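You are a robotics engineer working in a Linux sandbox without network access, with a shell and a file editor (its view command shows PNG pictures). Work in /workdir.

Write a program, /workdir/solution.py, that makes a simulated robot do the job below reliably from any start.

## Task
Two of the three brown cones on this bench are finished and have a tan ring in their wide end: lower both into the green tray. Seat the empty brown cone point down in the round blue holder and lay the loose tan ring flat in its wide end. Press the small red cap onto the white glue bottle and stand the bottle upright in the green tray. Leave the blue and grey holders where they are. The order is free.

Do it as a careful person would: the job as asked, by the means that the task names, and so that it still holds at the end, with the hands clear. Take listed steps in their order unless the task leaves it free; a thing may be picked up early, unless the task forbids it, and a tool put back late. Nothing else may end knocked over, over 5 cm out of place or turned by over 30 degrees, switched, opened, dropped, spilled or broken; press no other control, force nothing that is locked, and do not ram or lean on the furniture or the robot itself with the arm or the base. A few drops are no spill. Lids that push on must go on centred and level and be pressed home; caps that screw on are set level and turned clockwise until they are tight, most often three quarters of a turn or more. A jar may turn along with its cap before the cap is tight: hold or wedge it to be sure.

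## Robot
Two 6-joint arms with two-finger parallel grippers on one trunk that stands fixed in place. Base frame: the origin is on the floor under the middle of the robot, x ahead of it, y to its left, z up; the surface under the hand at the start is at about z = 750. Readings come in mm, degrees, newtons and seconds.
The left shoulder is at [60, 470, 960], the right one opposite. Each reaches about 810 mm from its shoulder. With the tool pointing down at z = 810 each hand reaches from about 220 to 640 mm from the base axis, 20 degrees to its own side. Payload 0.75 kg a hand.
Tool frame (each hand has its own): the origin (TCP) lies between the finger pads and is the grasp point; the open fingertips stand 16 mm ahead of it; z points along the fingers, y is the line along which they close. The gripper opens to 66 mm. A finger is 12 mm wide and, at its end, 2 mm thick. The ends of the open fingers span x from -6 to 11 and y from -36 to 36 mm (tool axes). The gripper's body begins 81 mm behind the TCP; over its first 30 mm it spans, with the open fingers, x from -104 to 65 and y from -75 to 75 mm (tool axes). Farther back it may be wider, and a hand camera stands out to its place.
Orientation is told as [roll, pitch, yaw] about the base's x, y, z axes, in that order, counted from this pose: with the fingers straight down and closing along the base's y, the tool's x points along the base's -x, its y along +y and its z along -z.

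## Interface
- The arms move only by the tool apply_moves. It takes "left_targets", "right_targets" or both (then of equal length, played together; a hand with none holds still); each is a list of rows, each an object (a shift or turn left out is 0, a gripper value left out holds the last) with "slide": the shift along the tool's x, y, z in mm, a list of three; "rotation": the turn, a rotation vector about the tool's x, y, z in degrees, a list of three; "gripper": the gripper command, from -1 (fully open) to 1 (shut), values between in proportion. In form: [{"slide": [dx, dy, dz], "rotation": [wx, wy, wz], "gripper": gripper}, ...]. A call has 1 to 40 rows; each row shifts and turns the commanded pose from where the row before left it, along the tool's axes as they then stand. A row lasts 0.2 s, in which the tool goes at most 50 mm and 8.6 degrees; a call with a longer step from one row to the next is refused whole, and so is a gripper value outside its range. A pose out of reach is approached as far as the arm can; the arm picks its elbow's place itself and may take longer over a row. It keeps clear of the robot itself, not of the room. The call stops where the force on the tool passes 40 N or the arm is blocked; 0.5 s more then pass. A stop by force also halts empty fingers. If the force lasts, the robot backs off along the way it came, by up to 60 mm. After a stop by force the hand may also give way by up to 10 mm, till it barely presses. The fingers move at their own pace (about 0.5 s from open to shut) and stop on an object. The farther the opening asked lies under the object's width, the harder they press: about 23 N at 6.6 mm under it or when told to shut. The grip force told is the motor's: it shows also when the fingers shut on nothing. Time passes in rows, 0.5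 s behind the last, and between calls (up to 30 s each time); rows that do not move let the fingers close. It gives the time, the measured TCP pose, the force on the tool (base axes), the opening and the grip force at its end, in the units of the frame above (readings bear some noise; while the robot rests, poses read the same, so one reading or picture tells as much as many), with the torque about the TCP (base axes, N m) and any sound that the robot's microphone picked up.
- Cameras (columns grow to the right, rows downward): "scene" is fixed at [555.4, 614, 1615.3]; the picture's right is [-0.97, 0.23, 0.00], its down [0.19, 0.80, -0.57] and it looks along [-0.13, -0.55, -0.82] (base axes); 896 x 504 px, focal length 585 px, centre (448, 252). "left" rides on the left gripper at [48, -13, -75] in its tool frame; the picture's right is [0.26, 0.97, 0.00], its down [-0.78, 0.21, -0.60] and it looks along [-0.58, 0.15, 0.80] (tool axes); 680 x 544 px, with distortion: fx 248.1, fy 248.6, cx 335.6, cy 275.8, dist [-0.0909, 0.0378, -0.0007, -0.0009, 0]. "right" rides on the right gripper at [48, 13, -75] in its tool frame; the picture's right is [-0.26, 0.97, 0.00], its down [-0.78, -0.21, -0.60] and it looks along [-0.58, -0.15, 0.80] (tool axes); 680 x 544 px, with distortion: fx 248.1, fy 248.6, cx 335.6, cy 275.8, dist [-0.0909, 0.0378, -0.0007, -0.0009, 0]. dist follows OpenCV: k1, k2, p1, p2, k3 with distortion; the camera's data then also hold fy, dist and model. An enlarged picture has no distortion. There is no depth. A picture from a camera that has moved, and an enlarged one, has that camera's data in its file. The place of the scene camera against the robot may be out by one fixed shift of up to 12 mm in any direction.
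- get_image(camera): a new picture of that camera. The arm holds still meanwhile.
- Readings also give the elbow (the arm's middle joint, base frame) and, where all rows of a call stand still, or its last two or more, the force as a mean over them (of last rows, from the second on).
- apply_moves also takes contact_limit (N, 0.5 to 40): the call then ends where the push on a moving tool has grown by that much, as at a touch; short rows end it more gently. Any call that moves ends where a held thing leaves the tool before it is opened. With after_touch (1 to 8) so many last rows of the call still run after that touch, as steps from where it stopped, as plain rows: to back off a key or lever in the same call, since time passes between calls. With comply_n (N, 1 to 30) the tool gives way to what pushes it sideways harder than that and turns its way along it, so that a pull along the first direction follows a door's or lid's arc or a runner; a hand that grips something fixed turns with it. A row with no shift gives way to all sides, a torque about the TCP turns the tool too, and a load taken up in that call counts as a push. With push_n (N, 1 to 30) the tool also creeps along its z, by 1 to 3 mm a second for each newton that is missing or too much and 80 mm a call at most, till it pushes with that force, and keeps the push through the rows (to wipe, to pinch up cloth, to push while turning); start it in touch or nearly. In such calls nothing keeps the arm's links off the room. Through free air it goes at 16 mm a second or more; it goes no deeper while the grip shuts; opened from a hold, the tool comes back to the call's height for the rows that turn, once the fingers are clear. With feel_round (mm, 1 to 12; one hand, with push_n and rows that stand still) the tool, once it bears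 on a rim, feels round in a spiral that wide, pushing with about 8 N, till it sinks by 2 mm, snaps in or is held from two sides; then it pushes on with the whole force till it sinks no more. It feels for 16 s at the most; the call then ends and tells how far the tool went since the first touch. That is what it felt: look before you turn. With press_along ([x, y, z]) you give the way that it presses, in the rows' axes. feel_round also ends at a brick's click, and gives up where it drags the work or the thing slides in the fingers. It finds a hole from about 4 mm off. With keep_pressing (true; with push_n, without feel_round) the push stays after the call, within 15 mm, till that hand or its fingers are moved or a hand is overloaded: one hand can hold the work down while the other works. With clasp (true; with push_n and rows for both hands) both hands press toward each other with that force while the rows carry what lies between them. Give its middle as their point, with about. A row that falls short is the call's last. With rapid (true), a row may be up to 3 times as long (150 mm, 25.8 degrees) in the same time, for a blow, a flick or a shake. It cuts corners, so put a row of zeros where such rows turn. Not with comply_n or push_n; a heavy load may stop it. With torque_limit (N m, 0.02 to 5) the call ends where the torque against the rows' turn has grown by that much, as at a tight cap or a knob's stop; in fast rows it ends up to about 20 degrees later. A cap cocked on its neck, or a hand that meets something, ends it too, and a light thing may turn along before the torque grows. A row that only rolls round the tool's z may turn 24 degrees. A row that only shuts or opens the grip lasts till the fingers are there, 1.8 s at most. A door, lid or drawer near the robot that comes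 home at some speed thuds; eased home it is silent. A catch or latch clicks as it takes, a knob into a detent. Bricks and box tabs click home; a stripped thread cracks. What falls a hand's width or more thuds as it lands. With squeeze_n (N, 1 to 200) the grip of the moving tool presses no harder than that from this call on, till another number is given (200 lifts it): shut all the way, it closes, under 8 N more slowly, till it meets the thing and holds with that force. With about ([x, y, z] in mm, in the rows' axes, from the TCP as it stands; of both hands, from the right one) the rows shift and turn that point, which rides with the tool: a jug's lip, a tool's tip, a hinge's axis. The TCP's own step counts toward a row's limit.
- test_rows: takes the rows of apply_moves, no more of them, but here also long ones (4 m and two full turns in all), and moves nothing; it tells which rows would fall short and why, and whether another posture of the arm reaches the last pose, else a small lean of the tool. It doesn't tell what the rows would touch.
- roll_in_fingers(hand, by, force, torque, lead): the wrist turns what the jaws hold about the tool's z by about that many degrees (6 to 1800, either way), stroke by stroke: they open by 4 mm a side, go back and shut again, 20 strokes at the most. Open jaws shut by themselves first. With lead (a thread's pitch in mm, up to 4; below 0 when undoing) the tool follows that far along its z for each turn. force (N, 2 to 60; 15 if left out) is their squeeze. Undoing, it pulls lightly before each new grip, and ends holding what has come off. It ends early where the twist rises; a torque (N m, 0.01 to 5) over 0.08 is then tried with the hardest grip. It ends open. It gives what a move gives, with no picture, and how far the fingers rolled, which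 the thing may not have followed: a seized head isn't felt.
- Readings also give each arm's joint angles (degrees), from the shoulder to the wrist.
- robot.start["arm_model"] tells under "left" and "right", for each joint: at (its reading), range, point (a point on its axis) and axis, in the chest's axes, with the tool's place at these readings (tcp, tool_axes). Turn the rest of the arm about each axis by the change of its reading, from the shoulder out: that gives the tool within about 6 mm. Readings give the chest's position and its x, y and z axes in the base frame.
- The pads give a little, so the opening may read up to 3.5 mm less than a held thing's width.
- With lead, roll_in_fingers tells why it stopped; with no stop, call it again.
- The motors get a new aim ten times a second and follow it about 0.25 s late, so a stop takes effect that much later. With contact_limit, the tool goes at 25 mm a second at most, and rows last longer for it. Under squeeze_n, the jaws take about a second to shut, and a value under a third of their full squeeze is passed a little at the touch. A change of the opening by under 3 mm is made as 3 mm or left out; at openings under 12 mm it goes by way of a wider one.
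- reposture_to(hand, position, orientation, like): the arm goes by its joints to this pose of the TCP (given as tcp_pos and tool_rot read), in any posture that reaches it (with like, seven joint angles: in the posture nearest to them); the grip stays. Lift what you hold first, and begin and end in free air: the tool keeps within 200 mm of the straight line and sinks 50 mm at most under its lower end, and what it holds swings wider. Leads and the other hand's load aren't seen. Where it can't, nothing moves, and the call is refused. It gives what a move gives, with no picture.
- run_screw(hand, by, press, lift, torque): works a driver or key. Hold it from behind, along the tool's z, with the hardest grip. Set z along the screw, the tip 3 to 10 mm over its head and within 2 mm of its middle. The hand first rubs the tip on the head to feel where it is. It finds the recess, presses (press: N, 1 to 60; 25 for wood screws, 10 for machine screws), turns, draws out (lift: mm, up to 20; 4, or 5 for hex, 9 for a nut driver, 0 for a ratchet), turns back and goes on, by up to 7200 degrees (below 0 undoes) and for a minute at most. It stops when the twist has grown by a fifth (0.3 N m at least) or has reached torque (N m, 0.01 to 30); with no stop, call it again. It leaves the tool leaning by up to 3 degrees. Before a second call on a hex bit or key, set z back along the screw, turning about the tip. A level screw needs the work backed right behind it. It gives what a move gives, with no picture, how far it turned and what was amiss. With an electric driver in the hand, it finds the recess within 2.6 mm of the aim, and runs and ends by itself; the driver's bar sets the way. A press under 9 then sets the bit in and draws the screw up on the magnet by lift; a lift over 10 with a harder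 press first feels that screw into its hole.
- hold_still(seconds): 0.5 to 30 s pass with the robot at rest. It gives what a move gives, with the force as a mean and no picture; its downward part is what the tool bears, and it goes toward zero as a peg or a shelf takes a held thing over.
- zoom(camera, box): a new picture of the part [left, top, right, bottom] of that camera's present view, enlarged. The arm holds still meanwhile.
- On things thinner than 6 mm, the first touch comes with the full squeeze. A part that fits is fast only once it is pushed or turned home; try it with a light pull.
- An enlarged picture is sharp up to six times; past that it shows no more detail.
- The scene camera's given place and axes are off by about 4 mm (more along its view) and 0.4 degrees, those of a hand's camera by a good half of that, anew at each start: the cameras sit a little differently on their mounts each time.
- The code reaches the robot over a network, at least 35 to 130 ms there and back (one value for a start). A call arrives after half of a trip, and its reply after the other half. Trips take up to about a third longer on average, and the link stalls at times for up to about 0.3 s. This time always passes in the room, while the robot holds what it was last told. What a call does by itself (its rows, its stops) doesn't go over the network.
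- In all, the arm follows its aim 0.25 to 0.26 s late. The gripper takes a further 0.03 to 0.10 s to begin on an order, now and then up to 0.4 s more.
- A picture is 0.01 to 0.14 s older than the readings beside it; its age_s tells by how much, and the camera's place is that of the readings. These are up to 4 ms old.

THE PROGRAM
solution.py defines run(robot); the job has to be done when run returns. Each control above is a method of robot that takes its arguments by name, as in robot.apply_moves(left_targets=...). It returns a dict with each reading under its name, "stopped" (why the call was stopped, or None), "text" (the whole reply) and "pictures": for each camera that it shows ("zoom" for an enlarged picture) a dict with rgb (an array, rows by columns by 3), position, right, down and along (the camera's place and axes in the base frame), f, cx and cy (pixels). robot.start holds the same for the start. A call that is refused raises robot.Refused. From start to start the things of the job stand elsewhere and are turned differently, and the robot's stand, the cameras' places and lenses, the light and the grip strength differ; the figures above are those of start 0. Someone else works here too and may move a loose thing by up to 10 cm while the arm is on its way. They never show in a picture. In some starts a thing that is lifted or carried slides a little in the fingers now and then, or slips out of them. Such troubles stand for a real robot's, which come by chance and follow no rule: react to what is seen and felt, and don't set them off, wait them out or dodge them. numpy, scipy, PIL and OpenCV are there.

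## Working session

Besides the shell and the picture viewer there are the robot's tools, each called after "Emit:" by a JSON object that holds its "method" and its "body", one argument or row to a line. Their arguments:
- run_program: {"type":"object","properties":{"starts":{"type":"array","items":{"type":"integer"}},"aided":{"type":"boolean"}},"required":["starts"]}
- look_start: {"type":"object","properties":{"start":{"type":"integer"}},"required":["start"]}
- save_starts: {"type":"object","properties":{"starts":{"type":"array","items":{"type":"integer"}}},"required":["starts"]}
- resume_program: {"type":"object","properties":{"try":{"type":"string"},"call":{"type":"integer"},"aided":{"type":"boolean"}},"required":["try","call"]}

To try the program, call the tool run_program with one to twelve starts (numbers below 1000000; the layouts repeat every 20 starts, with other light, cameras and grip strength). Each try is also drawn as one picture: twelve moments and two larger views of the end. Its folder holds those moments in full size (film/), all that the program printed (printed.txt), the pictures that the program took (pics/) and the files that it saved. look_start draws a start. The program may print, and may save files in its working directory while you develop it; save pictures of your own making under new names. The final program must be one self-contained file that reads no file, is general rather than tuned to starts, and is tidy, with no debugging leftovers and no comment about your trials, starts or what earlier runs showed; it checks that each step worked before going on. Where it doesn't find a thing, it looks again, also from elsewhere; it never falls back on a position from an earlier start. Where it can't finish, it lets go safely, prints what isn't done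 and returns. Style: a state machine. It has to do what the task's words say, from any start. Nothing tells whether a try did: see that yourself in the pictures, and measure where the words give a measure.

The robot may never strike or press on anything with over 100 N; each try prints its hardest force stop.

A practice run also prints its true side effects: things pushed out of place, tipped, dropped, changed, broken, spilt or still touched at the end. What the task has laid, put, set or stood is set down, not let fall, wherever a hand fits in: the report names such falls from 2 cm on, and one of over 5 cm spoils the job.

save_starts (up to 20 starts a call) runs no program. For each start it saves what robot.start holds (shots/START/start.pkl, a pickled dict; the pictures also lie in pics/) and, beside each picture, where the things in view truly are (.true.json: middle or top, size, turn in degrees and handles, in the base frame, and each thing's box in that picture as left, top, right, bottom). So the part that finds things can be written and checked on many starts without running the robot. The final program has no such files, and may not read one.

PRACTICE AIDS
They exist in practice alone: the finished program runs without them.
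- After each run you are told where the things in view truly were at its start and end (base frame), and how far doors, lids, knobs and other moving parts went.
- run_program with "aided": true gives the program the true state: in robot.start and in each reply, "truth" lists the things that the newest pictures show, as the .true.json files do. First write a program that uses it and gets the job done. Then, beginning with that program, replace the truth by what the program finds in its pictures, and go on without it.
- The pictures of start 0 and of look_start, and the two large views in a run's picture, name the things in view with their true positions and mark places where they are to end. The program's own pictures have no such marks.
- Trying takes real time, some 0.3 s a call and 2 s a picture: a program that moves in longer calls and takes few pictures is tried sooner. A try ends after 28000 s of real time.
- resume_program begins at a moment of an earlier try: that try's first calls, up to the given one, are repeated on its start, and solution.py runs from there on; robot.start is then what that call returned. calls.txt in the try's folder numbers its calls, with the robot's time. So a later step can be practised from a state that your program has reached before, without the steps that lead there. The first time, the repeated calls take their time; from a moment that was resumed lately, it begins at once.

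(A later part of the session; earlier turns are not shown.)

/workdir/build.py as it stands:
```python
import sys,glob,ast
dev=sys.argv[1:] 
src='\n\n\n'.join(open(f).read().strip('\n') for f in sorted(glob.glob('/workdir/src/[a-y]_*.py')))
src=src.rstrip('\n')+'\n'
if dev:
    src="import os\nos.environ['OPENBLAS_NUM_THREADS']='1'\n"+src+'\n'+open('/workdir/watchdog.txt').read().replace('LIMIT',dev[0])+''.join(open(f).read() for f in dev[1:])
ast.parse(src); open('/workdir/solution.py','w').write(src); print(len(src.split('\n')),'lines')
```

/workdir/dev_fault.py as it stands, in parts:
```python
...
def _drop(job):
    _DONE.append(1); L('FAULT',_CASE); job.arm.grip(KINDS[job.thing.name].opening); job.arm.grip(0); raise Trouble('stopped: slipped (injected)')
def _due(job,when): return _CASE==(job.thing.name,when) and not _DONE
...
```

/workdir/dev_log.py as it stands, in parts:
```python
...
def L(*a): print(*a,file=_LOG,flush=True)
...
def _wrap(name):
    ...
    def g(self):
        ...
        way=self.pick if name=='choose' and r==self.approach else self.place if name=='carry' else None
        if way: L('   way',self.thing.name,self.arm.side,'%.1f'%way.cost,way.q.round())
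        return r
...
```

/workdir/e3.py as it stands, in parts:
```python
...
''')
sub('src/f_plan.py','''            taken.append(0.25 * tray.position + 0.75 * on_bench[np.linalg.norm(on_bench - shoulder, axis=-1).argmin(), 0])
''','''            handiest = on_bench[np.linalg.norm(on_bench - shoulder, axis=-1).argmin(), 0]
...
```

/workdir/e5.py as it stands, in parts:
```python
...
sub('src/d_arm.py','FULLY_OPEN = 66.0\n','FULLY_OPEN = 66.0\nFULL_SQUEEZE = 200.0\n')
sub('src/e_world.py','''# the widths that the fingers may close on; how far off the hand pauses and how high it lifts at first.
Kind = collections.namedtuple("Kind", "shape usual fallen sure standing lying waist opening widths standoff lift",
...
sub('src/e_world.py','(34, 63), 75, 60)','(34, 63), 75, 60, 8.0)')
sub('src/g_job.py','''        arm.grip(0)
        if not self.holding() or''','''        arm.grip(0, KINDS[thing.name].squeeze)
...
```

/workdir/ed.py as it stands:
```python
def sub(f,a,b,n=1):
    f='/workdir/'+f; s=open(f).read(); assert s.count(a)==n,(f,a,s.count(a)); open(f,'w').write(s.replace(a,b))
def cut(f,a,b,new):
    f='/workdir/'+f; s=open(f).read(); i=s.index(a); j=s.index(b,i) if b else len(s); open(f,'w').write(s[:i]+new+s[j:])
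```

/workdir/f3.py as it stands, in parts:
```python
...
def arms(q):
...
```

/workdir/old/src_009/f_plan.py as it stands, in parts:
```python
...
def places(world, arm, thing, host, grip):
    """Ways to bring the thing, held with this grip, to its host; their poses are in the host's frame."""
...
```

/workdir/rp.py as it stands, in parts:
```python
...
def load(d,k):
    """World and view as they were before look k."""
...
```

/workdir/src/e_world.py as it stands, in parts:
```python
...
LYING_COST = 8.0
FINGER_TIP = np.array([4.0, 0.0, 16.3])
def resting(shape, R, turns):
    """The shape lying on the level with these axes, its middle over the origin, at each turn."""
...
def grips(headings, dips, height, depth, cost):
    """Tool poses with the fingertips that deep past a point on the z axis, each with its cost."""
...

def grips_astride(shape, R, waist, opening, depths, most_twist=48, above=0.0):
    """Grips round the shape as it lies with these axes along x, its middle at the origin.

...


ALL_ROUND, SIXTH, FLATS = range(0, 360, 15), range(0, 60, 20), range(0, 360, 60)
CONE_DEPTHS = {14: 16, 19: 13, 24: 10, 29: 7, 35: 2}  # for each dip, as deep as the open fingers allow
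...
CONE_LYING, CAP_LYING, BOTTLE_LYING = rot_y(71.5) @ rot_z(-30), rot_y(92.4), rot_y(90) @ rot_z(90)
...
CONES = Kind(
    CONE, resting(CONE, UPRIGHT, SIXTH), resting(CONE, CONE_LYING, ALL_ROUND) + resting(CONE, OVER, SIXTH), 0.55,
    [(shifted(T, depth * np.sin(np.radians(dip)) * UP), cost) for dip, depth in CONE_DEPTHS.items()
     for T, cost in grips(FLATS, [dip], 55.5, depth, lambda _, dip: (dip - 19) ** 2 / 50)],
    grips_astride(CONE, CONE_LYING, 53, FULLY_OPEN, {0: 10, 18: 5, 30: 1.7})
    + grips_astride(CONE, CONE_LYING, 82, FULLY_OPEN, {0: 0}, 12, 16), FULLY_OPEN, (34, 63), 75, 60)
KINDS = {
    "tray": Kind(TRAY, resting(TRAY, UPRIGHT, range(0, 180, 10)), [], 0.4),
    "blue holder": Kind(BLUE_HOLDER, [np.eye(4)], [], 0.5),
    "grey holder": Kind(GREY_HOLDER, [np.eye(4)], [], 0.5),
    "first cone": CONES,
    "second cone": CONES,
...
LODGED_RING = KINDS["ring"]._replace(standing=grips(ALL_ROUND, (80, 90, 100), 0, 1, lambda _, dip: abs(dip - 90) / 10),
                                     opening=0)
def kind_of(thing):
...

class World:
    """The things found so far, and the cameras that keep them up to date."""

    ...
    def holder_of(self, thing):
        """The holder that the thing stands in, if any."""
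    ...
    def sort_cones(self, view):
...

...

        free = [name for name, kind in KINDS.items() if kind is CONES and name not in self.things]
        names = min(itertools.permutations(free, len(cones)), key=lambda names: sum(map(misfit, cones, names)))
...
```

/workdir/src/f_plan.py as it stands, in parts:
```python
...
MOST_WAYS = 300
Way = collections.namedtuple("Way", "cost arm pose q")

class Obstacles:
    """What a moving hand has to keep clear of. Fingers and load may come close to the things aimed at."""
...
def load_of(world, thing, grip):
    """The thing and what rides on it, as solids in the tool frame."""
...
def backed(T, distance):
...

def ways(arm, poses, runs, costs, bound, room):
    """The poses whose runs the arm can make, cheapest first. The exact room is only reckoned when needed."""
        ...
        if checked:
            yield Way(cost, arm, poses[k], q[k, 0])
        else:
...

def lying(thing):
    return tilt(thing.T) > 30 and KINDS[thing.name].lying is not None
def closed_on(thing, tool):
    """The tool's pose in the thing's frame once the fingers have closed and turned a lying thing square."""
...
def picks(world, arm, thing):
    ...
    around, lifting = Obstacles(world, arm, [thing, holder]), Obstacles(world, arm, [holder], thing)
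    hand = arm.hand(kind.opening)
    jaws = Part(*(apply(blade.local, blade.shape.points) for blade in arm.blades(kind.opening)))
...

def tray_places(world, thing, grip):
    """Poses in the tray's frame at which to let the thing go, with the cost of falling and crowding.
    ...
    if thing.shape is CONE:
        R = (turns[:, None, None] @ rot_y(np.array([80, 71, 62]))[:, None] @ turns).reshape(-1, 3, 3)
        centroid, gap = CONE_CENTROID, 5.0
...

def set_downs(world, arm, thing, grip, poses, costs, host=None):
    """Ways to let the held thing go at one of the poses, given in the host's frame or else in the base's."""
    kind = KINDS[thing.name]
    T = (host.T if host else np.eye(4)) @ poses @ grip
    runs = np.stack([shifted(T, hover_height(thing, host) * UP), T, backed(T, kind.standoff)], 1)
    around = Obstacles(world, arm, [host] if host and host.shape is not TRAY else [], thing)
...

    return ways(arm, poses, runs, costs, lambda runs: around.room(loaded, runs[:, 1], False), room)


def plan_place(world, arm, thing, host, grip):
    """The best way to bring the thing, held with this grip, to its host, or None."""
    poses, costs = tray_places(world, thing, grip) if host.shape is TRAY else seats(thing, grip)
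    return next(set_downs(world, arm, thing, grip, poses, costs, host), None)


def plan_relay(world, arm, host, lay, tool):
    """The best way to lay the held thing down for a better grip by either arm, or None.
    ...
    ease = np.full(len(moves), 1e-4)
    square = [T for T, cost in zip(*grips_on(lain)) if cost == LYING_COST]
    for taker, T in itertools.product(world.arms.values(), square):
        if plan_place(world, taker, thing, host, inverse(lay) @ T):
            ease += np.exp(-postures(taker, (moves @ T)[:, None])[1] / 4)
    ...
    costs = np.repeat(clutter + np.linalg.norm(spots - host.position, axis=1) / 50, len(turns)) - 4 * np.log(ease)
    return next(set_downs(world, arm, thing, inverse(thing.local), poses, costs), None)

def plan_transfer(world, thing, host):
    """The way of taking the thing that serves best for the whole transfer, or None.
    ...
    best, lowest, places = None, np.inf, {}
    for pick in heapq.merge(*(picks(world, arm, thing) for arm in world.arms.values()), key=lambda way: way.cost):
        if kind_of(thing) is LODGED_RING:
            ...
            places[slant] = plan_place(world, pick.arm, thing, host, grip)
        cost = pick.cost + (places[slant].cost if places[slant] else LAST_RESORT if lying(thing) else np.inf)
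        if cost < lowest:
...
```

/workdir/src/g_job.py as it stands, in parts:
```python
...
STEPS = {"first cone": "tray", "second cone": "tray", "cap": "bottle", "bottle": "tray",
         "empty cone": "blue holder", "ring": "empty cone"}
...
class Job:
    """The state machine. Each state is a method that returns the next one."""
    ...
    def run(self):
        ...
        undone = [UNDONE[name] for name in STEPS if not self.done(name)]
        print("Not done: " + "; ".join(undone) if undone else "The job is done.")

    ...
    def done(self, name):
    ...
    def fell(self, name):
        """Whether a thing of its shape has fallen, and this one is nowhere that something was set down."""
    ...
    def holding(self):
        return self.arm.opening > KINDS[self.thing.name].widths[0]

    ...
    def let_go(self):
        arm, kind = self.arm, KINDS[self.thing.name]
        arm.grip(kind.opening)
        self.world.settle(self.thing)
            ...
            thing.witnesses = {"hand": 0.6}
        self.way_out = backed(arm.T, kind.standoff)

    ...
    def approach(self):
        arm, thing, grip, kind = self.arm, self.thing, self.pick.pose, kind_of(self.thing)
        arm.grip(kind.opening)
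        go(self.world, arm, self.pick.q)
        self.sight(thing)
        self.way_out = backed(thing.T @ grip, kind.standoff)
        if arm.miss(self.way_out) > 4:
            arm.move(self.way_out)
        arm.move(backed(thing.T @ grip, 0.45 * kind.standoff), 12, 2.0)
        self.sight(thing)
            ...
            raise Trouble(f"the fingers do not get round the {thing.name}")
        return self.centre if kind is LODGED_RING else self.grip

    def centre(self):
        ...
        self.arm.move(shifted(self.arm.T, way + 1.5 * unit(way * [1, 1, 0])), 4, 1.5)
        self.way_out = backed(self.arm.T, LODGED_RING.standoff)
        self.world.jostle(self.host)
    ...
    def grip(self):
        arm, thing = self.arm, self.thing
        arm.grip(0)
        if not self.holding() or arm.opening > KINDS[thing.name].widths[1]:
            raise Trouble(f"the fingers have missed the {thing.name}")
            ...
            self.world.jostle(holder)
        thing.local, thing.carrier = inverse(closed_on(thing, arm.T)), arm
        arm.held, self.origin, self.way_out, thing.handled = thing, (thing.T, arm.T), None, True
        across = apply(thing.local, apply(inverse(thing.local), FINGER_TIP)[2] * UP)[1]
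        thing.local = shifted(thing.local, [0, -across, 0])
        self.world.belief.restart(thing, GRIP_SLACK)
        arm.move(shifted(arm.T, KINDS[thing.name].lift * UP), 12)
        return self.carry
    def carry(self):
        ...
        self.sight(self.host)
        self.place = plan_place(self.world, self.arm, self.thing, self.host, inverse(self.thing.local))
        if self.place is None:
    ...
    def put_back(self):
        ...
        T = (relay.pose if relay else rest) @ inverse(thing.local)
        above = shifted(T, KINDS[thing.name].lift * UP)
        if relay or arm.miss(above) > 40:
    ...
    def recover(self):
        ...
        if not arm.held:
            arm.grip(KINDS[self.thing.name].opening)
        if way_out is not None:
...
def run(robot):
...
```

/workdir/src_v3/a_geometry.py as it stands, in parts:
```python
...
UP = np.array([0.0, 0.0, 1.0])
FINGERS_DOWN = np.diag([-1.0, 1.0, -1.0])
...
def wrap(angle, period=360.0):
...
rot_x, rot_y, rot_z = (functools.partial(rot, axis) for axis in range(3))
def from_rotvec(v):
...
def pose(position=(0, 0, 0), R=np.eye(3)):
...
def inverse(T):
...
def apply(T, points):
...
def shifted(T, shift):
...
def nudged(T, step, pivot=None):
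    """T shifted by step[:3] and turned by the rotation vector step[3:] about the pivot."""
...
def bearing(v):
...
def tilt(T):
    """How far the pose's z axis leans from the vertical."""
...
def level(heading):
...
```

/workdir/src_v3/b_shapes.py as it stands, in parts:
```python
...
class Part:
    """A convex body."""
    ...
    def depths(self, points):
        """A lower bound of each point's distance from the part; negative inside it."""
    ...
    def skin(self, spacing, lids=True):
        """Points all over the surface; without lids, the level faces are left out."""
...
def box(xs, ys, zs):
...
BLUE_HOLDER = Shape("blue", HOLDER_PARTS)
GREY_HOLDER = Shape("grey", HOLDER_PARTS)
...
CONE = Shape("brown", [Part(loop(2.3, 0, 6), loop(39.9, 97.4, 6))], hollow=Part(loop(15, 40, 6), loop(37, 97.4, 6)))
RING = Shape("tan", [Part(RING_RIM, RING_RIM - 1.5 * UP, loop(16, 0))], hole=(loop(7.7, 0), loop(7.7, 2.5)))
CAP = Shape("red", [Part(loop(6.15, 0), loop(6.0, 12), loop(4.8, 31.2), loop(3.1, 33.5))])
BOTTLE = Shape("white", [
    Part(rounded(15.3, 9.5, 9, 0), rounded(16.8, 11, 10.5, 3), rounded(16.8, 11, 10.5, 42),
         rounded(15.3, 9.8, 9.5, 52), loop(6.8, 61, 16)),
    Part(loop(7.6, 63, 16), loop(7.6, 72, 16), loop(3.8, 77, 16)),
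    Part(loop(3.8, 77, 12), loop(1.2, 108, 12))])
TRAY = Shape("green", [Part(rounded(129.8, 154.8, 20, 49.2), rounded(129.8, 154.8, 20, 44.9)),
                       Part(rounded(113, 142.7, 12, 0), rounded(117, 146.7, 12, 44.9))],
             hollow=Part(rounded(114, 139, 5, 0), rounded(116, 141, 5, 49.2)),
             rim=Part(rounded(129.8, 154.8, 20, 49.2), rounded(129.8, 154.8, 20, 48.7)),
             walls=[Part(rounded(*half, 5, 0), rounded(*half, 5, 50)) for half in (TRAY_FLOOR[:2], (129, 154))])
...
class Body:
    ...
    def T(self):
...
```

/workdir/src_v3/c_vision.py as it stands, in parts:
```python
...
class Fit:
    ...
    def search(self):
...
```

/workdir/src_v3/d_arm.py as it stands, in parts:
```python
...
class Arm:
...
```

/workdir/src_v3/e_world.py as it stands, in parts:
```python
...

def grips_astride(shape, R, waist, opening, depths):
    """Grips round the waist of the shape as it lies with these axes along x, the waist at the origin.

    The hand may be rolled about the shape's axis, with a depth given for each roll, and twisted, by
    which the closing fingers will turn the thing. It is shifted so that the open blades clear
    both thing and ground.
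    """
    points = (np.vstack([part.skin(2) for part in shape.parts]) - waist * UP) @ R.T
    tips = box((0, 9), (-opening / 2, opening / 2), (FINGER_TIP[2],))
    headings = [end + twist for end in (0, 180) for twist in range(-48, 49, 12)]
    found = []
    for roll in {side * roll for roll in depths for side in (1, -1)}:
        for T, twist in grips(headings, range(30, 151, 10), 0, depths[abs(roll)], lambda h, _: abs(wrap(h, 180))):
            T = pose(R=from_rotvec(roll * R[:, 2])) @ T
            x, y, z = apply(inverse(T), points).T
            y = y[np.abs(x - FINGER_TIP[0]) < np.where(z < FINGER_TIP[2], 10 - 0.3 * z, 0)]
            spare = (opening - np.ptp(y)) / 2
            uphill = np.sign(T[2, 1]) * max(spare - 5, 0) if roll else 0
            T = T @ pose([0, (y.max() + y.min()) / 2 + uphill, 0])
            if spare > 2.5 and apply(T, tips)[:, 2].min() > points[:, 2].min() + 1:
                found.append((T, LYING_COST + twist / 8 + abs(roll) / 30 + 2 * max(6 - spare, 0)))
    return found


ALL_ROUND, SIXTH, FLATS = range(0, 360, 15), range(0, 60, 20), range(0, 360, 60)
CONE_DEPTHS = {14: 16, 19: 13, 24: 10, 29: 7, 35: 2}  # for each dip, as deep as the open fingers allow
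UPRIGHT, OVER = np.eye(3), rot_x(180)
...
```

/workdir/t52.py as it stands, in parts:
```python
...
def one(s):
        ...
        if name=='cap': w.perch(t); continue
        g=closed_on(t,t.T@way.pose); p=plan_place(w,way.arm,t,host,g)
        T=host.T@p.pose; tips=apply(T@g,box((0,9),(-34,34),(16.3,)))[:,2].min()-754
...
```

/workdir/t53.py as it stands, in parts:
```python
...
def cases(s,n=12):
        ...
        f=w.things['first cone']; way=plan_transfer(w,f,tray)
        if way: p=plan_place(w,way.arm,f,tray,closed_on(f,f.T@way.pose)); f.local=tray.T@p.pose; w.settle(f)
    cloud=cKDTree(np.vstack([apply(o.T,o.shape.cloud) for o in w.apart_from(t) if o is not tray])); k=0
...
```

```bash
cd /workdir && cat > dev_shallow.py <<'E'


import os
_START=int(re.search(r'start(\d+)',os.getcwd())[1]); _K=[0]; _rng=np.random.default_rng(_START)
_choose=Job.choose
def _ch(self):
    for n in STEPS: self.attempts[n]=99*(n!='first cone')
    if self.done('first cone') and _K[0]<6:
        _K[0]+=1; self.laid.clear(); self.fallen.add(CONE)
        waist,above=[(82,16),(86,21),(84,19)][_K[0]%3]
        g=[(T,LYING_COST+20*_rng.random()) for T,c in grips_astride(CONE,CONE_LYING,waist,FULLY_OPEN,{0:0},12,above)]
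        CONES.lying[:]=g
        r=_choose(self)
        if r==self.approach:
            t=self.thing; T=t.T@self.pick.pose
            L('TEST',waist,above,'twist %.0f'%wrap(bearing(T[:3,1])-bearing(t.T[:3,2])-90,180),'toward','point' if T[:2,2]@t.T[:2,2]<0 else 'wide','dip %.0f'%np.degrees(np.arcsin(-T[2,2])))
        return r
    return self.finish if _K[0]>=6 else _choose(self)
_ch.__name__='choose'; Job.choose=_ch
E
python build.py 2400 dev_log.py dev_shallow.py
```

```text
2141 lines
```

Emit:
{"method": "run_program", "body": {
  "starts": [1,10,2,17],
  "aided": true
}}

```text
start 1: the program ran to its end; ended at 285 s after 151 calls; force stops 0; side effects: none; picture: runs/034_start1/film.png
truly, at the start (base frame, mm): finished cone middle [355.0, 148.0, 804.0], turned -90.0 degrees; green packing tray middle [570.0, -2.0, 775.0], turned -90.0 degrees; finished cone middle [400.0, -192.0, 804.0], turned -90.0 degrees; brown cone middle [610.0, 248.0, 799.0], turned 164.0 degrees; blue cone holder top [355.0, 148.0, 755.0], turned -90.0 degrees; tan ring middle [399.0, 305.0, 758.0], turned -82.0 degrees; glue bottle middle [335.0, -43.0, 804.0], turned 91.0 degrees; green packing tray top [570.0, -2.0, 754.0], turned -90.0 degrees; cone holder middle [400.0, -192.0, 776.0], turned -90.0 degrees; cone holder middle [355.0, 148.0, 776.0], turned -90.0 degrees; glue bottle cap middle [350.0, 70.0, 767.0], turned -90.0 degrees; marker pen middle [650.0, -252.0, 759.0], turned -90.0 degrees
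truly, at the end (base frame, mm): finished cone middle [520.0, 34.0, 772.0], turned 17.0 degrees; green packing tray middle [570.0, -2.0, 775.0], turned -90.0 degrees; finished cone middle [400.0, -192.0, 804.0], turned -90.0 degrees; brown cone middle [610.0, 248.0, 799.0], turned 164.0 degrees; blue cone holder top [355.0, 148.0, 755.0], turned -90.0 degrees; tan ring middle [399.0, 305.0, 758.0], turned -82.0 degrees; glue bottle middle [335.0, -43.0, 804.0], turned 91.0 degrees; green packing tray top [570.0, -2.0, 754.0], turned -90.0 degrees; cone holder middle [355.0, 148.0, 776.0], turned -90.0 degrees; cone holder middle [400.0, -192.0, 776.0], turned -90.0 degrees; glue bottle cap middle [350.0, 70.0, 767.0], turned -90.0 degrees
grip: the fingers have missed the first cone
approach: the first cone has moved
grip: stopped: stopped in row 4 (left hand): the held thing left the tool; the commanded pose is now the measured one
Not done: a finished cone is not in the tray; the cap is not pressed onto the bottle; the bottle does not stand in the tray; the empty cone is not seated in the blue holder; the ring does not lie flat in its cone

start 10: the program ran to its end; ended at 304 s after 175 calls; force stops 0; side effects: none; picture: runs/034_start10/film.png
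truly, at the start (base frame, mm): finished cone middle [355.0, 164.0, 804.0], turned -90.0 degrees; green packing tray middle [570.0, 14.0, 775.0], turned -90.0 degrees; finished cone middle [400.0, -176.0, 804.0], turned -90.0 degrees; brown cone middle [598.0, 223.0, 799.0], turned 106.0 degrees; blue cone holder top [355.0, 164.0, 755.0], turned -90.0 degrees; tan ring middle [425.0, 358.0, 758.0], turned 122.0 degrees; glue bottle middle [346.0, -66.0, 804.0], turned -72.0 degrees; green packing tray top [570.0, 14.0, 754.0], turned -90.0 degrees; cone holder middle [400.0, -176.0, 776.0], turned -90.0 degrees; glue bottle cap middle [350.0, 70.0, 767.0], turned -90.0 degrees; cone holder middle [355.0, 164.0, 776.0], turned -90.0 degrees; marker pen middle [650.0, -236.0, 759.0], turned -90.0 degrees
truly, at the end (base frame, mm): finished cone middle [507.0, 69.0, 772.0], turned 65.0 degrees; green packing tray middle [570.0, 15.0, 775.0], turned -90.0 degrees; finished cone middle [400.0, -176.0, 804.0], turned -90.0 degrees; brown cone middle [598.0, 223.0, 799.0], turned 106.0 degrees; blue cone holder top [355.0, 164.0, 755.0], turned -90.0 degrees; tan ring middle [425.0, 358.0, 758.0], turned 122.0 degrees; glue bottle middle [346.0, -66.0, 804.0], turned -72.0 degrees; green packing tray top [570.0, 15.0, 754.0], turned -90.0 degrees; cone holder middle [355.0, 164.0, 776.0], turned -90.0 degrees; cone holder middle [400.0, -176.0, 776.0], turned -90.0 degrees; glue bottle cap middle [350.0, 70.0, 767.0], turned -90.0 degrees
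grip: stopped: stopped in row 4 (left hand): the held thing left the tool; the commanded pose is now the measured one
grip: stopped: stopped in row 4 (left hand): the held thing left the tool; the commanded pose is now the measured one
grip: stopped: stopped in row 4 (left hand): the held thing left the tool; the commanded pose is now the measured one
grip: stopped: stopped in row 4 (left hand): the held thing left the tool; the commanded pose is now the measured one
grip: stopped: stopped in row 4 (left hand): the held thing left the tool; the commanded pose is now the measured one
Not done: a finished cone is not in the tray; the cap is not pressed onto the bottle; the bottle does not stand in the tray; the empty cone is not seated in the blue holder; the ring does not lie flat in its cone

start 2: the program ran to its end; ended at 295 s after 139 calls; force stops 0; side effects: none; picture: runs/034_start2/film.png
truly, at the start (base frame, mm): finished cone middle [375.0, 50.0, 804.0], turned -90.0 degrees; green packing tray middle [590.0, -100.0, 775.0], turned -90.0 degrees; finished cone middle [420.0, -290.0, 804.0], turned -90.0 degrees; brown cone middle [661.0, 100.0, 799.0], turned -93.0 degrees; blue cone holder top [375.0, 50.0, 755.0], turned -90.0 degrees; tan ring middle [419.0, 186.0, 758.0], turned -63.0 degrees; glue bottle middle [406.0, -74.0, 804.0], turned -22.0 degrees; green packing tray top [590.0, -100.0, 754.0], turned -90.0 degrees; cone holder middle [375.0, 50.0, 776.0], turned -90.0 degrees; glue bottle cap middle [400.0, -180.0, 767.0], turned -90.0 degrees; cone holder middle [420.0, -290.0, 776.0], turned -90.0 degrees
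truly, at the end (base frame, mm): finished cone middle [626.0, -168.0, 772.0], turned 96.0 degrees; green packing tray middle [591.0, -104.0, 775.0], turned -90.0 degrees; finished cone middle [420.0, -290.0, 804.0], turned -90.0 degrees; brown cone middle [661.0, 100.0, 799.0], turned -93.0 degrees; blue cone holder top [375.0, 50.0, 755.0], turned -90.0 degrees; tan ring middle [419.0, 186.0, 758.0], turned -63.0 degrees; glue bottle middle [406.0, -74.0, 804.0], turned -22.0 degrees; green packing tray top [591.0, -104.0, 754.0], turned -90.0 degrees; glue bottle cap middle [400.0, -180.0, 767.0], turned -90.0 degrees; cone holder middle [420.0, -290.0, 776.0], turned -90.0 degrees; cone holder middle [375.0, 50.0, 776.0], turned -90.0 degrees
grip: the fingers have missed the first cone
approach: the first cone has moved
lower: the first cone has slid in the fingers
grip: the fingers have missed the first cone
Not done: a finished cone is not in the tray; the cap is not pressed onto the bottle; the bottle does not stand in the tray; the empty cone is not seated in the blue holder; the ring does not lie flat in its cone

start 17: the program ran to its end; ended at 333 s after 172 calls; force stops 0; side effects: pack tray was pushed out of place; picture: runs/034_start17/film.png
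truly, at the start (base frame, mm): finished cone middle [355.0, 166.0, 804.0], turned -90.0 degrees; green packing tray middle [570.0, 16.0, 775.0], turned -90.0 degrees; finished cone middle [400.0, -174.0, 804.0], turned -90.0 degrees; brown cone middle [630.0, 207.0, 799.0], turned -106.0 degrees; blue cone holder top [355.0, 166.0, 755.0], turned -90.0 degrees; tan ring middle [518.0, 274.0, 758.0], turned 171.0 degrees; glue bottle middle [362.0, -62.0, 804.0], turned 133.0 degrees; green packing tray top [570.0, 16.0, 754.0], turned -90.0 degrees; cone holder middle [400.0, -174.0, 776.0], turned -90.0 degrees; glue bottle cap middle [350.0, 70.0, 767.0], turned -90.0 degrees; cone holder middle [355.0, 166.0, 776.0], turned -90.0 degrees; marker pen middle [650.0, -234.0, 759.0], turned -90.0 degrees
truly, at the end (base frame, mm): finished cone middle [518.0, 130.0, 772.0], turned 24.0 degrees; green packing tray middle [570.0, 70.0, 775.0], turned -94.0 degrees; finished cone middle [400.0, -174.0, 804.0], turned -90.0 degrees; brown cone middle [607.0, 4.0, 772.0], turned -91.0 degrees; blue cone holder top [355.0, 166.0, 755.0], turned -90.0 degrees; tan ring middle [518.0, 274.0, 758.0], turned 171.0 degrees; glue bottle middle [362.0, -62.0, 804.0], turned 133.0 degrees; green packing tray top [570.0, 70.0, 754.0], turned -94.0 degrees; cone holder middle [355.0, 166.0, 776.0], turned -90.0 degrees; cone holder middle [400.0, -174.0, 776.0], turned -90.0 degrees; glue bottle cap middle [350.0, 70.0, 767.0], turned -90.0 degrees
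grip: stopped: stopped in row 2 (left hand): the held thing left the tool; the commanded pose is now the measured one
grip: the fingers have missed the first cone
grip: stopped: stopped in row 4 (left hand): the held thing left the tool; the commanded pose is now the measured one
grip: the fingers have missed the first cone
grip: the fingers have missed the first cone
grip: stopped: stopped in row 5 (left hand): the held thing left the tool; the commanded pose is now the measured one
Not done: a finished cone is not in the tray; the cap is not pressed onto the bottle; the bottle does not stand in the tray; the empty cone is not seated in the blue holder; the ring does not lie flat in its cone
```

```bash
cd /workdir && for d in runs/034_*; do echo $d; grep -E "^TEST|grip 0|TROUBLE|SLIDE" $d/log.txt | cut -c1-110 | tr '\n' '|' | sed 's/|TEST/\nTEST/g; s/   */ /g'; echo; done
```

```text
runs/034_start1
 grip 0 -> 53.7 32.9| SLIDE [-2.1 -1.5 0.4] [-1.3 1.8 -3.9]
TEST 86 21 twist 12 toward point dip 50| grip 0 -> 52.5 32.7| SLIDE [ 5.6 0.1 -11.7] [-4. 1.3 6.2]
TEST 84 19 twist -12 toward point dip 40| grip 0 -> 58.5 32.3| SLIDE [-8.7 -0.1 12.5] [ 2.8 -5.9 0.5]
TEST 82 16 twist -12 toward point dip 70| grip 0 -> 0.0 23.7|TROUBLE the fingers have missed the first cone
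TEST 86 21 twist 0 toward point dip 60|TROUBLE the first cone has moved
TEST 84 19 twist 0 toward point dip 60| grip 0 -> 54.3 33.2
TEST 82 16 twist -12 toward point dip 60| grip 0 -> 47.4 31.0|TROUBLE stopped: stopped in row 4 (left hand): the held thing left the tool; the commanded pose is now the mea| grip 0 -> 0.0 26.1|
runs/034_start10
 grip 0 -> 54.5 24.0
TEST 86 21 twist 12 toward point dip 60| grip 0 -> 48.8 22.2|TROUBLE stopped: stopped in row 4 (left hand): the held thing left the tool; the commanded pose is now the mea| grip 0 -> 0.0 17.1
TEST 84 19 twist 12 toward point dip 70| grip 0 -> 43.5 21.8|TROUBLE stopped: stopped in row 4 (left hand): the held thing left the tool; the commanded pose is now the mea| grip 0 -> 0.0 19.4
TEST 82 16 twist -12 toward point dip 60| grip 0 -> 59.2 23.6
TEST 86 21 twist 0 toward point dip 60| grip 0 -> 53.0 23.8|TROUBLE stopped: stopped in row 4 (left hand): the held thing left the tool; the commanded pose is now the mea| grip 0 -> 0.0 19.1
TEST 84 19 twist 0 toward point dip 60| grip 0 -> 54.5 23.3|TROUBLE stopped: stopped in row 4 (left hand): the held thing left the tool; the commanded pose is now the mea| grip 0 -> 0.0 18.9
TEST 82 16 twist 0 toward point dip 70| grip 0 -> 46.5 22.4|TROUBLE stopped: stopped in row 4 (left hand): the held thing left the tool; the commanded pose is now the mea| grip 0 -> 0.0 17.6|
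runs/034_start17
 grip 0 -> 53.5 32.7
TEST 86 21 twist 0 toward point dip 60| grip 0 -> 36.8 26.7|TROUBLE stopped: stopped in row 2 (left hand): the held thing left the tool; the commanded pose is now the mea| grip 0 -> 0.0 25.8
TEST 84 19 twist 12 toward point dip 70| grip 0 -> 0.0 26.3|TROUBLE the fingers have missed the first cone
TEST 82 16 twist 0 toward point dip 60| grip 0 -> 49.3 30.8|TROUBLE stopped: stopped in row 4 (left hand): the held thing left the tool; the commanded pose is now the mea| grip 0 -> 0.0 23.9
TEST 86 21 twist 0 toward point dip 70| grip 0 -> 0.0 25.0|TROUBLE the fingers have missed the first cone
TEST 84 19 twist 12 toward point dip 80| grip 0 -> 0.0 24.9|TROUBLE the fingers have missed the first cone| grip 0 -> 56.7 32.4|TROUBLE stopped: stopped in row 5 (left hand): the held thing left the tool; the commanded pose is now the mea| grip 0 -> 0.0 25.9| grip 0 -> 57.0 33.0| SLIDE [ 9.8 -0.2 -1.4] [-3.5 -1.7 1.1]|
runs/034_start2
 grip 0 -> 56.9 30.6
TEST 84 19 twist -0 toward point dip 40| grip 0 -> 53.0 30.6
TEST 82 16 twist -12 toward wide dip 50| grip 0 -> 0.0 24.4|TROUBLE the fingers have missed the first cone
TEST 86 21 twist -12 toward wide dip 40|TROUBLE the first cone has moved
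TEST 84 19 twist 12 toward point dip 40| grip 0 -> 55.8 30.7| SLIDE [-13.3 0.1 -4.2] [ 1. -14.3 -0. ]|TROUBLE the first cone has slid in the fingers| grip 0 -> 55.4 29.2
TEST 82 16 twist 0 toward wide dip 50| grip 0 -> 0.0 24.3|TROUBLE the fingers have missed the first cone|
```

```bash
cd /workdir && python - <<'E'
from ed import *
sub('src/e_world.py','''{0: 10, 18: 5, 30: 1.7})
    + grips_astride(CONE, CONE_LYING, 82, FULLY_OPEN, {0: 0}, 12, 16), FULLY_OPEN''','''{0: 10, 18: 5, 30: 1.7}), FULLY_OPEN''')
cut('src/e_world.py','def grips_astride(','ALL_ROUND, SIXTH','''def grips_astride(shape, R, waist, opening, depths):
    """Grips round the waist of the shape as it lies with these axes along x, its middle at the origin.

    The hand may be rolled about the shape's axis, with a depth given for each roll, and twisted, by
    which the closing fingers will turn the thing. It is shifted so that the open blades clear
    both thing and ground.
    """
    points = (np.vstack([part.skin(2) for part in shape.parts]) - waist * UP) @ R.T
    tips = box((0, 9), (-opening / 2, opening / 2), (FINGER_TIP[2],))
    headings = [end + twist for end in (0, 180) for twist in range(-48, 49, 12)]
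    found = []
    for roll in {side * roll for roll in depths for side in (1, -1)}:
        for T, twist in grips(headings, range(30, 151, 10), 0, depths[abs(roll)], lambda h, _: abs(wrap(h, 180))):
            T = pose(R=from_rotvec(roll * R[:, 2])) @ T
            x, y, z = apply(inverse(T), points).T
            y = y[np.abs(x - FINGER_TIP[0]) < np.where(z < FINGER_TIP[2], 10 - 0.3 * z, 0)]
            spare = (opening - np.ptp(y)) / 2
            uphill = np.sign(T[2, 1]) * max(spare - 5, 0) if roll else 0
            T = T @ pose([0, (y.max() + y.min()) / 2 + uphill, 0])
            if spare > 2.5 and apply(T, tips)[:, 2].min() > points[:, 2].min() + 1:
                cost = LYING_COST + twist / 8 + abs(roll) / 30 + 2 * max(6 - spare, 0)
                found.append((shifted(T, R @ (waist * UP - shape.centre)), cost))
    return found


''')
E
cat > x_rim.py <<'E'
def rim_grips():
    found=[]
    for flat in range(30,360,60):
        for lean in (20,32,44):
            for twist in range(-45,46,15):
                for flip in (0,180):
                    # tool z down into the cone, closing radially
                    R=rot_z(flat)@rot_y(lean)@FINGERS_DOWN@rot_z(90)@rot_y(twist)@rot_z(flip)
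                    rim=34.5*level(flat)+97.4*UP; tip=rim-9*(rot_z(flat)@rot_y(32)@UP)
                    T=pose(tip-R@FINGER_TIP,R)
                    found.append((pose(-CONE_LYING@CONE.centre,CONE_LYING)@T,LYING_COST+6+abs(twist)/10+abs(lean-32)/6))
    return found
RIM=CONES._replace(lying=rim_grips(),opening=24,standoff=50)
_co=closed_on
def one(s):
    global closed_on
    out=[]
    for w,t,tray,gap in cases(s):
        KINDS[t.name]=CONES; closed_on=_co; a=plan_transfer(w,t,tray)
        KINDS[t.name]=RIM; closed_on=lambda th,tool: inverse(th.T)@tool; b=plan_transfer(w,t,tray); KINDS[t.name]=CONES; closed_on=_co
        a,b=(x.cost if x else np.inf for x in (a,b))
        out.append((s,gap,*(t.middle-tray.position)[:2],bearing(t.T[:3,2]),min(a,b),min(np.linalg.norm((t.middle-a.shoulder)[:2]) for a in w.arms.values()),a,b))
    return out
E
timeout 570 python t53.py x_rim.py; python - <<'E'
import sys; sys.argv=['x']
from t53 import *
R=np.load('/workdir/cov.npy'); m=(R[:,5]>=60)&(R[:,6]<700)
print([tuple(int(min(x,999)) for x in r[:7]) for r in R[m]])
for k in (7,8):
    S=R.copy(); S[:,5]=R[:,k]; report(S)
E
```

```text
all 240 <40: 0.81  <100: 0.85  any: 0.85
wall 157 <40: 0.75  <100: 0.81  any: 0.82
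free 83 <40: 0.93  <100: 0.93  any: 0.93
near<640 135 <40: 0.90  <100: 0.93  any: 0.93
640-700 67 <40: 0.87  <100: 0.91  any: 0.91
far 38 <40: 0.39  <100: 0.47  any: 0.50
246.12978219985962
[(1, 0, -94, -92, 20, 999, 559), (2, 0, -117, -5, 69, 84, 550), (4, 0, -79, 47, 80, 999, 592), (5, 0, -28, -92, 20, 999, 609), (6, 0, 35, -89, 21, 999, 679), (6, 0, -120, 13, 69, 999, 615), (8, 0, 58, -93, 20, 999, 692), (8, 0, -98, -81, 42, 94, 563), (10, 0, 25, 92, -20, 999, 647), (11, 0, -53, -92, 20, 999, 590), (11, 0, -31, -93, 20, 999, 607), (12, 0, -47, 86, -33, 999, 589), (14, 0, 26, -92, 20, 999, 665), (14, 0, -49, 93, -20, 999, 584), (16, 0, -117, -57, 69, 999, 540), (17, 0, -79, 92, -159, 999, 562), (17, 0, 23, -55, -97, 999, 685), (18, 0, -118, 8, 69, 87, 559), (19, 0, 14, -92, 20, 999, 644)]
all 240 <40: 0.53  <100: 0.56  any: 0.57
wall 157 <40: 0.45  <100: 0.49  any: 0.50
free 83 <40: 0.67  <100: 0.69  any: 0.69
near<640 135 <40: 0.66  <100: 0.67  any: 0.67
640-700 67 <40: 0.55  <100: 0.63  any: 0.64
far 38 <40: 0.03  <100: 0.03  any: 0.05
all 240 <40: 0.63  <100: 0.66  any: 0.67
wall 157 <40: 0.62  <100: 0.66  any: 0.66
free 83 <40: 0.66  <100: 0.67  any: 0.69
near<640 135 <40: 0.71  <100: 0.73  any: 0.73
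640-700 67 <40: 0.63  <100: 0.64  any: 0.66
far 38 <40: 0.37  <100: 0.45  any: 0.45
```

```bash
cd /workdir && python - <<'E'
from ed import *
cut('src/e_world.py','ALL_ROUND, SIXTH','class World:','''def grips_on_rim():
    """Grips on a finished cone's rim, one fingertip outside it and the other in the funnel of its ring."""
    found = []
    for flat, lean, twist, flip in itertools.product(range(30, 360, 60), (-10, 0, 10), range(-30, 31, 15), (90, 270)):
        R = rot_z(flat) @ rot_y(RIM_SLANT + lean) @ FINGERS_DOWN @ rot_z(flip) @ rot_y(twist)
        tips = rot_z(flat) @ ([31.5, 0, CONE.height] - 11 * rot_y(RIM_SLANT) @ UP)
        found.append((pose(tips - R @ FINGER_TIP, R), LYING_COST + 6 + abs(twist) / 8 + abs(lean) / 5))
    return found


ALL_ROUND, SIXTH, FLATS = range(0, 360, 15), range(0, 60, 20), range(0, 360, 60)
CONE_DEPTHS = {14: 16, 19: 13, 24: 10, 29: 7, 35: 2}  # for each dip, as deep as the open fingers allow
RIM_SLANT = 32.0
UPRIGHT, OVER = np.eye(3), rot_x(180)
CONE_LYING, CAP_LYING, BOTTLE_LYING = rot_y(71.5) @ rot_z(-30), rot_y(92.4), rot_y(90) @ rot_z(90)

# A way to hold a thing: its grips, the opening for them and the widths that the fingers may close on; how far
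# off the hand pauses and how high it lifts at first; whether the thing's axis comes between the fingers.
Hold = collections.namedtuple("Hold", "grips opening widths standoff lift astride", defaults=[True])
CONE_HOLD = Hold([(shifted(T, depth * np.sin(np.radians(dip)) * UP), cost) for dip, depth in CONE_DEPTHS.items()
                  for T, cost in grips(FLATS, [dip], 55.5, depth, lambda _, dip: (dip - 19) ** 2 / 50)],
                 FULLY_OPEN, (34, 63), 75, 60)
LYING_CONE_HOLD = CONE_HOLD._replace(grips=grips_astride(CONE, CONE_LYING, 53, FULLY_OPEN, {0: 10, 18: 5, 30: 1.7}))
UPENDED_CONE_HOLD = CONE_HOLD._replace(grips=[
    (pose(R=OVER) @ T, cost) for T, cost in grips(FLATS, range(30, 151, 10), -48, 8, lambda *_: LYING_COST)])
RIM_HOLD = Hold(grips_on_rim(), 26, (4, 22), 55, 60, astride=False)
RING_HOLD = Hold(grips(FLATS, range(50, 131, 10), 14.7, 8, lambda _, dip: abs(dip - 90) / 10),
                 FULLY_OPEN, (52, 62), 55, 40)
# A ring that has lodged on its cone's rim leaves no room for a grip: the shut fingertips go into its hole.
LODGED_RING_HOLD = RING_HOLD._replace(grips=grips(ALL_ROUND, (80, 90, 100), 0, 1, lambda _, dip: abs(dip - 90) / 10),
                                      opening=0)
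CAP_HOLD = Hold(grips(ALL_ROUND, (50, 60, 70, 80, 90, 105), 23, 8, lambda _, dip: abs(dip - 80) / 15),
                36, (5, 15), 60, 40)
LYING_CAP_HOLD = CAP_HOLD._replace(grips=grips_astride(CAP, CAP_LYING, 19, CAP_HOLD.opening, {0: 2.5}))
BOTTLE_HOLD = Hold(grips(ALL_ROUND, (30, 45, 60, 75, 90, 140), 67.5, 4, lambda _, dip: abs(dip - 60) / 15),
                   42, (9, 24), 75, 40)
LYING_BOTTLE_HOLD = BOTTLE_HOLD._replace(
    grips=grips_astride(BOTTLE, BOTTLE_LYING, 70, BOTTLE_HOLD.opening, {0: 5, 15: 4, 30: 3}))

# How a kind of thing rests, as it should and after a fall; the fit that counts as finding it; its holds.
Kind = collections.namedtuple("Kind", "shape usual fallen sure standing lying upended", defaults=[()] * 3)
EMPTY_CONE = Kind(CONE, resting(CONE, UPRIGHT, SIXTH), resting(CONE, CONE_LYING, ALL_ROUND) + resting(CONE, OVER, SIXTH),
                  0.55, [CONE_HOLD], [LYING_CONE_HOLD])
FINISHED_CONE = EMPTY_CONE._replace(lying=[LYING_CONE_HOLD, RIM_HOLD], upended=[UPENDED_CONE_HOLD])
KINDS = {
    "tray": Kind(TRAY, resting(TRAY, UPRIGHT, range(0, 180, 10)), [], 0.4),
    "blue holder": Kind(BLUE_HOLDER, [np.eye(4)], [], 0.5),
    "grey holder": Kind(GREY_HOLDER, [np.eye(4)], [], 0.5),
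    "first cone": FINISHED_CONE,
    "second cone": FINISHED_CONE,
    "empty cone": EMPTY_CONE,
    "ring": Kind(RING, resting(RING, UPRIGHT, SIXTH), resting(RING, OVER, SIXTH), 0.6, [RING_HOLD]),
    "cap": Kind(CAP, [np.eye(4)], resting(CAP, CAP_LYING, ALL_ROUND), 0.72, [CAP_HOLD], [LYING_CAP_HOLD]),
    "bottle": Kind(BOTTLE, resting(BOTTLE, UPRIGHT, range(0, 180, 45)), resting(BOTTLE, BOTTLE_LYING, ALL_ROUND), 0.55,
                   [BOTTLE_HOLD], [LYING_BOTTLE_HOLD]),
}


def lying(thing):
    return 30 < tilt(thing.T) < 150


def holds_on(thing):
    """The holds that suit the thing as it rests."""
    kind = KINDS[thing.name]
    if thing.shape is RING and isinstance(thing.carrier, Thing):
        return [LODGED_RING_HOLD]
    return kind.lying if lying(thing) else kind.standing if tilt(thing.T) < 90 else kind.upended


''')
sub('src/e_world.py','if kind is CONES and name','if kind.shape is CONE and name')
f='src/f_plan.py'
sub(f,'"cost arm pose q"','"cost arm hold pose q"')
sub(f,'def ways(arm, poses,','def ways(arm, hold, poses,')
sub(f,'Way(cost, arm, poses[k]','Way(cost, arm, hold, poses[k]')
cut(f,'def lying(thing):','def tray_places(','''def closed_on(thing, hold, tool):
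    """The tool's pose in the thing's frame once the fingers have closed and turned a lying thing square."""
    axis, across, turn = thing.T[:3, 2], tool[:3, 1], 0
    if lying(thing) and hold.astride:
        turn = np.degrees(np.arctan(axis @ across / (np.cross(axis, UP) @ across)))
    return inverse(nudged(thing.T, turn * np.eye(6)[5], apply(tool, FINGER_TIP))) @ tool


def grips_on(thing, hold):
    """The tool poses at which the thing may be taken as it rests, and their costs."""
    frame = pose(thing.middle, rot_z(bearing(thing.T[:3, 2]))) if lying(thing) and hold.astride else thing.T
    T, costs = map(np.array, zip(*hold.grips))
    return frame @ T, costs


def picks(world, arm, thing, hold):
    """Ways to take the thing; their poses are the tool's in the thing's frame.

    Nothing else may come between the jaws, nor be pushed as they turn the thing.
    """
    holder = world.holder_of(thing) or thing.carrier or thing
    T, costs = grips_on(thing, hold)
    runs = np.stack([backed(T, hold.standoff), backed(T, hold.standoff / 2), T, shifted(T, hold.lift * UP)], 1)
    around, lifting = Obstacles(world, arm, [thing, holder]), Obstacles(world, arm, [holder], thing)
    hand = arm.hand(hold.opening)
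    jaws = Part(*(apply(blade.local, blade.shape.points) for blade in arm.blades(hold.opening)))

    def room(_, run):
        load = load_of(world, thing, closed_on(thing, hold, run[2]))
        if jaws.gap(apply(inverse(run[2]), around.beside.data), 1.0) < 1.0 or lifting.room(load, run[2]) < 0:
            return -np.inf
        return min(*(around.room(hand, T) for T in run[:3]), lifting.room(hand + load, run[3]))

    costs = costs + np.where(T[:, 2, 2] > -0.2, np.inf, 0)
    return ways(arm, hold, inverse(thing.T) @ T, runs, costs, lambda runs: around.room(hand, runs[:, 2], False), room)


''')
sub(f,'rot_y(np.array([80, 71, 62]))','rot_y(np.array([80, 71, 62, 180]))')
sub(f,'def set_downs(world, arm, thing, grip,','def set_downs(world, arm, thing, hold, grip,')
sub(f,'''    kind = KINDS[thing.name]
    T = (host.T''','''    T = (host.T''')
sub(f,'backed(T, kind.standoff)], 1)','backed(T, hold.standoff)], 1)')
sub(f,'hand = arm.hand(kind.opening)','hand = arm.hand(hold.opening)')
sub(f,'return ways(arm, poses, runs, costs, lambda runs: around.room(loaded','return ways(arm, hold, poses, runs, costs, lambda runs: around.room(loaded')
sub(f,'def plan_place(world, arm, thing, host, grip):','def plan_place(world, arm, thing, host, hold, grip):')
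sub(f,'set_downs(world, arm, thing, grip, poses, costs, host)','set_downs(world, arm, thing, hold, grip, poses, costs, host)')
sub(f,'def plan_relay(world, arm, host, lay, tool):','def plan_relay(world, arm, host, hold, lay, tool):')
sub(f,'''    square = [T for T, cost in zip(*grips_on(lain)) if cost == LYING_COST]
''','''    best_hold = holds_on(lain)[0]
    square = [T for T, cost in zip(*grips_on(lain, best_hold)) if cost == LYING_COST]
''')
sub(f,'plan_place(world, taker, thing, host, inverse(lay) @ T)','plan_place(world, taker, thing, host, best_hold, inverse(lay) @ T)')
sub(f,'set_downs(world, arm, thing, inverse(thing.local), poses, costs)','set_downs(world, arm, thing, hold, inverse(thing.local), poses, costs)')
cut(f,'    for pick in heapq.merge(','        cost = pick.cost + (','''    streams = [picks(world, arm, thing, hold) for arm in world.arms.values() for hold in holds_on(thing)]
    for pick in heapq.merge(*streams, key=lambda way: way.cost):
        if pick.hold is LODGED_RING_HOLD:
            return pick
        if pick.cost >= lowest:
            break
        grip = closed_on(thing, pick.hold, thing.T @ pick.pose)
        slant = pick.arm, pick.hold.astride, *np.round(10 * grip[2, :3])
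        if slant not in places:
            places[slant] = plan_place(world, pick.arm, thing, host, pick.hold, grip)
''')
f='src/g_job.py'
sub(f,'''        print("Not done''','''        undone += [f"the {name} fell into its place" for name in STEPS if self.done(name) and self.fell(name)]
        print("Not done''')
sub(f,'self.arm.opening > KINDS[self.thing.name].widths[0]','self.arm.opening > self.pick.hold.widths[0]')
sub(f,'''        arm, kind = self.arm, KINDS[self.thing.name]
        arm.grip(kind.opening)''','''        arm, hold = self.arm, self.pick.hold
        arm.grip(hold.opening)''')
sub(f,'backed(arm.T, kind.standoff)','backed(arm.T, hold.standoff)')
sub(f,'''        arm, thing, grip, kind = self.arm, self.thing, self.pick.pose, kind_of(self.thing)
        arm.grip(kind.opening)''','''        arm, thing, grip, hold = self.arm, self.thing, self.pick.pose, self.pick.hold
        arm.grip(hold.opening)''')
sub(f,'grip, kind.standoff)','grip, hold.standoff)')
sub(f,'0.45 * kind.standoff','0.45 * hold.standoff')
sub(f,'if kind is LODGED_RING else','if hold is LODGED_RING_HOLD else')
sub(f,'LODGED_RING.standoff','self.pick.hold.standoff')
sub(f,'''        arm, thing = self.arm, self.thing
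        arm.grip(0)
        if not self.holding() or arm.opening > KINDS[thing.name].widths[1]:''','''        arm, thing, hold = self.arm, self.thing, self.pick.hold
        arm.grip(0)
        if not self.holding() or arm.opening > hold.widths[1]:''')
sub(f,'closed_on(thing, arm.T)','closed_on(thing, hold, arm.T)')
sub(f,'''        across = apply(thing.local, apply(inverse(thing.local), FINGER_TIP)[2] * UP)[1]
        thing.local = shifted(thing.local, [0, -across, 0])
''','''        gripped = apply(self.pick.pose, FINGER_TIP) * (UP if hold.astride else 1)
        thing.local = shifted(thing.local, -apply(thing.local, gripped) * [0, 1, 0])
''')
sub(f,'shifted(arm.T, KINDS[thing.name].lift * UP)','shifted(arm.T, hold.lift * UP)')
sub(f,'self.thing, self.host, inverse(self.thing.local))','self.thing, self.host, self.pick.hold, inverse(self.thing.local))')
sub(f,'''        arm, thing = self.arm, self.thing
        rest, tool = self.origin
        relay = plan_relay(self.world, arm, self.host, rest, tool)''','''        arm, thing, hold = self.arm, self.thing, self.pick.hold
        rest, tool = self.origin
        relay = plan_relay(self.world, arm, self.host, hold, rest, tool)''')
sub(f,'shifted(T, KINDS[thing.name].lift * UP)','shifted(T, hold.lift * UP)')
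sub(f,'arm.grip(KINDS[self.thing.name].opening)','arm.grip(self.pick.hold.opening)')
sub('dev_fault.py','KINDS[job.thing.name].opening','job.pick.hold.opening')
sub('t52.py','g=closed_on(t,t.T@way.pose); p=plan_place(w,way.arm,t,host,g)','g=closed_on(t,way.hold,t.T@way.pose); p=plan_place(w,way.arm,t,host,way.hold,g)')
sub('t53.py','plan_place(w,way.arm,f,tray,closed_on(f,f.T@way.pose))','plan_place(w,way.arm,f,tray,way.hold,closed_on(f,way.hold,f.T@way.pose))')
sub('dev_log.py',"self.arm.side,'%.1f'%way.cost,","self.arm.side,'%.1f'%way.cost,'' if way.hold.astride else 'RIM',")
E
grep -n "kind_of\|KINDS\[.*\]\.\(open\|width\|lift\|stand\)\|LODGED_RING\b" src/*.py; awk 'length>120' src/*.py
cat > dev_shallow.py <<'E'


import os
_START=int(re.search(r'start(\d+)',os.getcwd())[1]); _K=[0]; _rng=np.random.default_rng(_START)
_choose=Job.choose; _G=list(RIM_HOLD.grips); FINISHED_CONE.lying[:]=[RIM_HOLD]
def _ch(self):
    for n in STEPS: self.attempts[n]=99*(n!='first cone')
    if self.done('first cone') and _K[0]<5:
        _K[0]+=1; self.laid.clear(); self.fallen.add(CONE)
        RIM_HOLD.grips[:]=[(T,LYING_COST+30*_rng.random()) for T,c in _G]
        r=_choose(self)
        if r==self.approach:
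            t=self.thing; T=t.T@self.pick.pose; k=np.argmin([np.abs(G-self.pick.pose).max() for G,c in _G])
            L('TEST','lean',(-10,0,10)[k//10%3],'twist',k//2%5*15-30,'dip %.0f'%np.degrees(np.arcsin(-T[2,2])),'z %.0f'%apply(T,FINGER_TIP)[2])
        return r
    return self.finish if _K[0]>=5 else _choose(self)
_ch.__name__='choose'; Job.choose=_ch
E
timeout 400 python d2.py 19 0 | tail -1; python build.py 2400 dev_log.py dev_shallow.py
```

```text
EMPTY_CONE = Kind(CONE, resting(CONE, UPRIGHT, SIXTH), resting(CONE, CONE_LYING, ALL_ROUND) + resting(CONE, OVER, SIXTH),
  right 0.5|tr 0.7 0.91 2.7|bl 0.4 1.00 2.3|gr 0.7 0.89 1.6|fi 1.0 0.86 2.6|se 0.0 0.00 1.8|em 0.8 0.91 1.8|ri 0.0 0.00 0.8|bo 1.0 0.56 2.1
2165 lines
```

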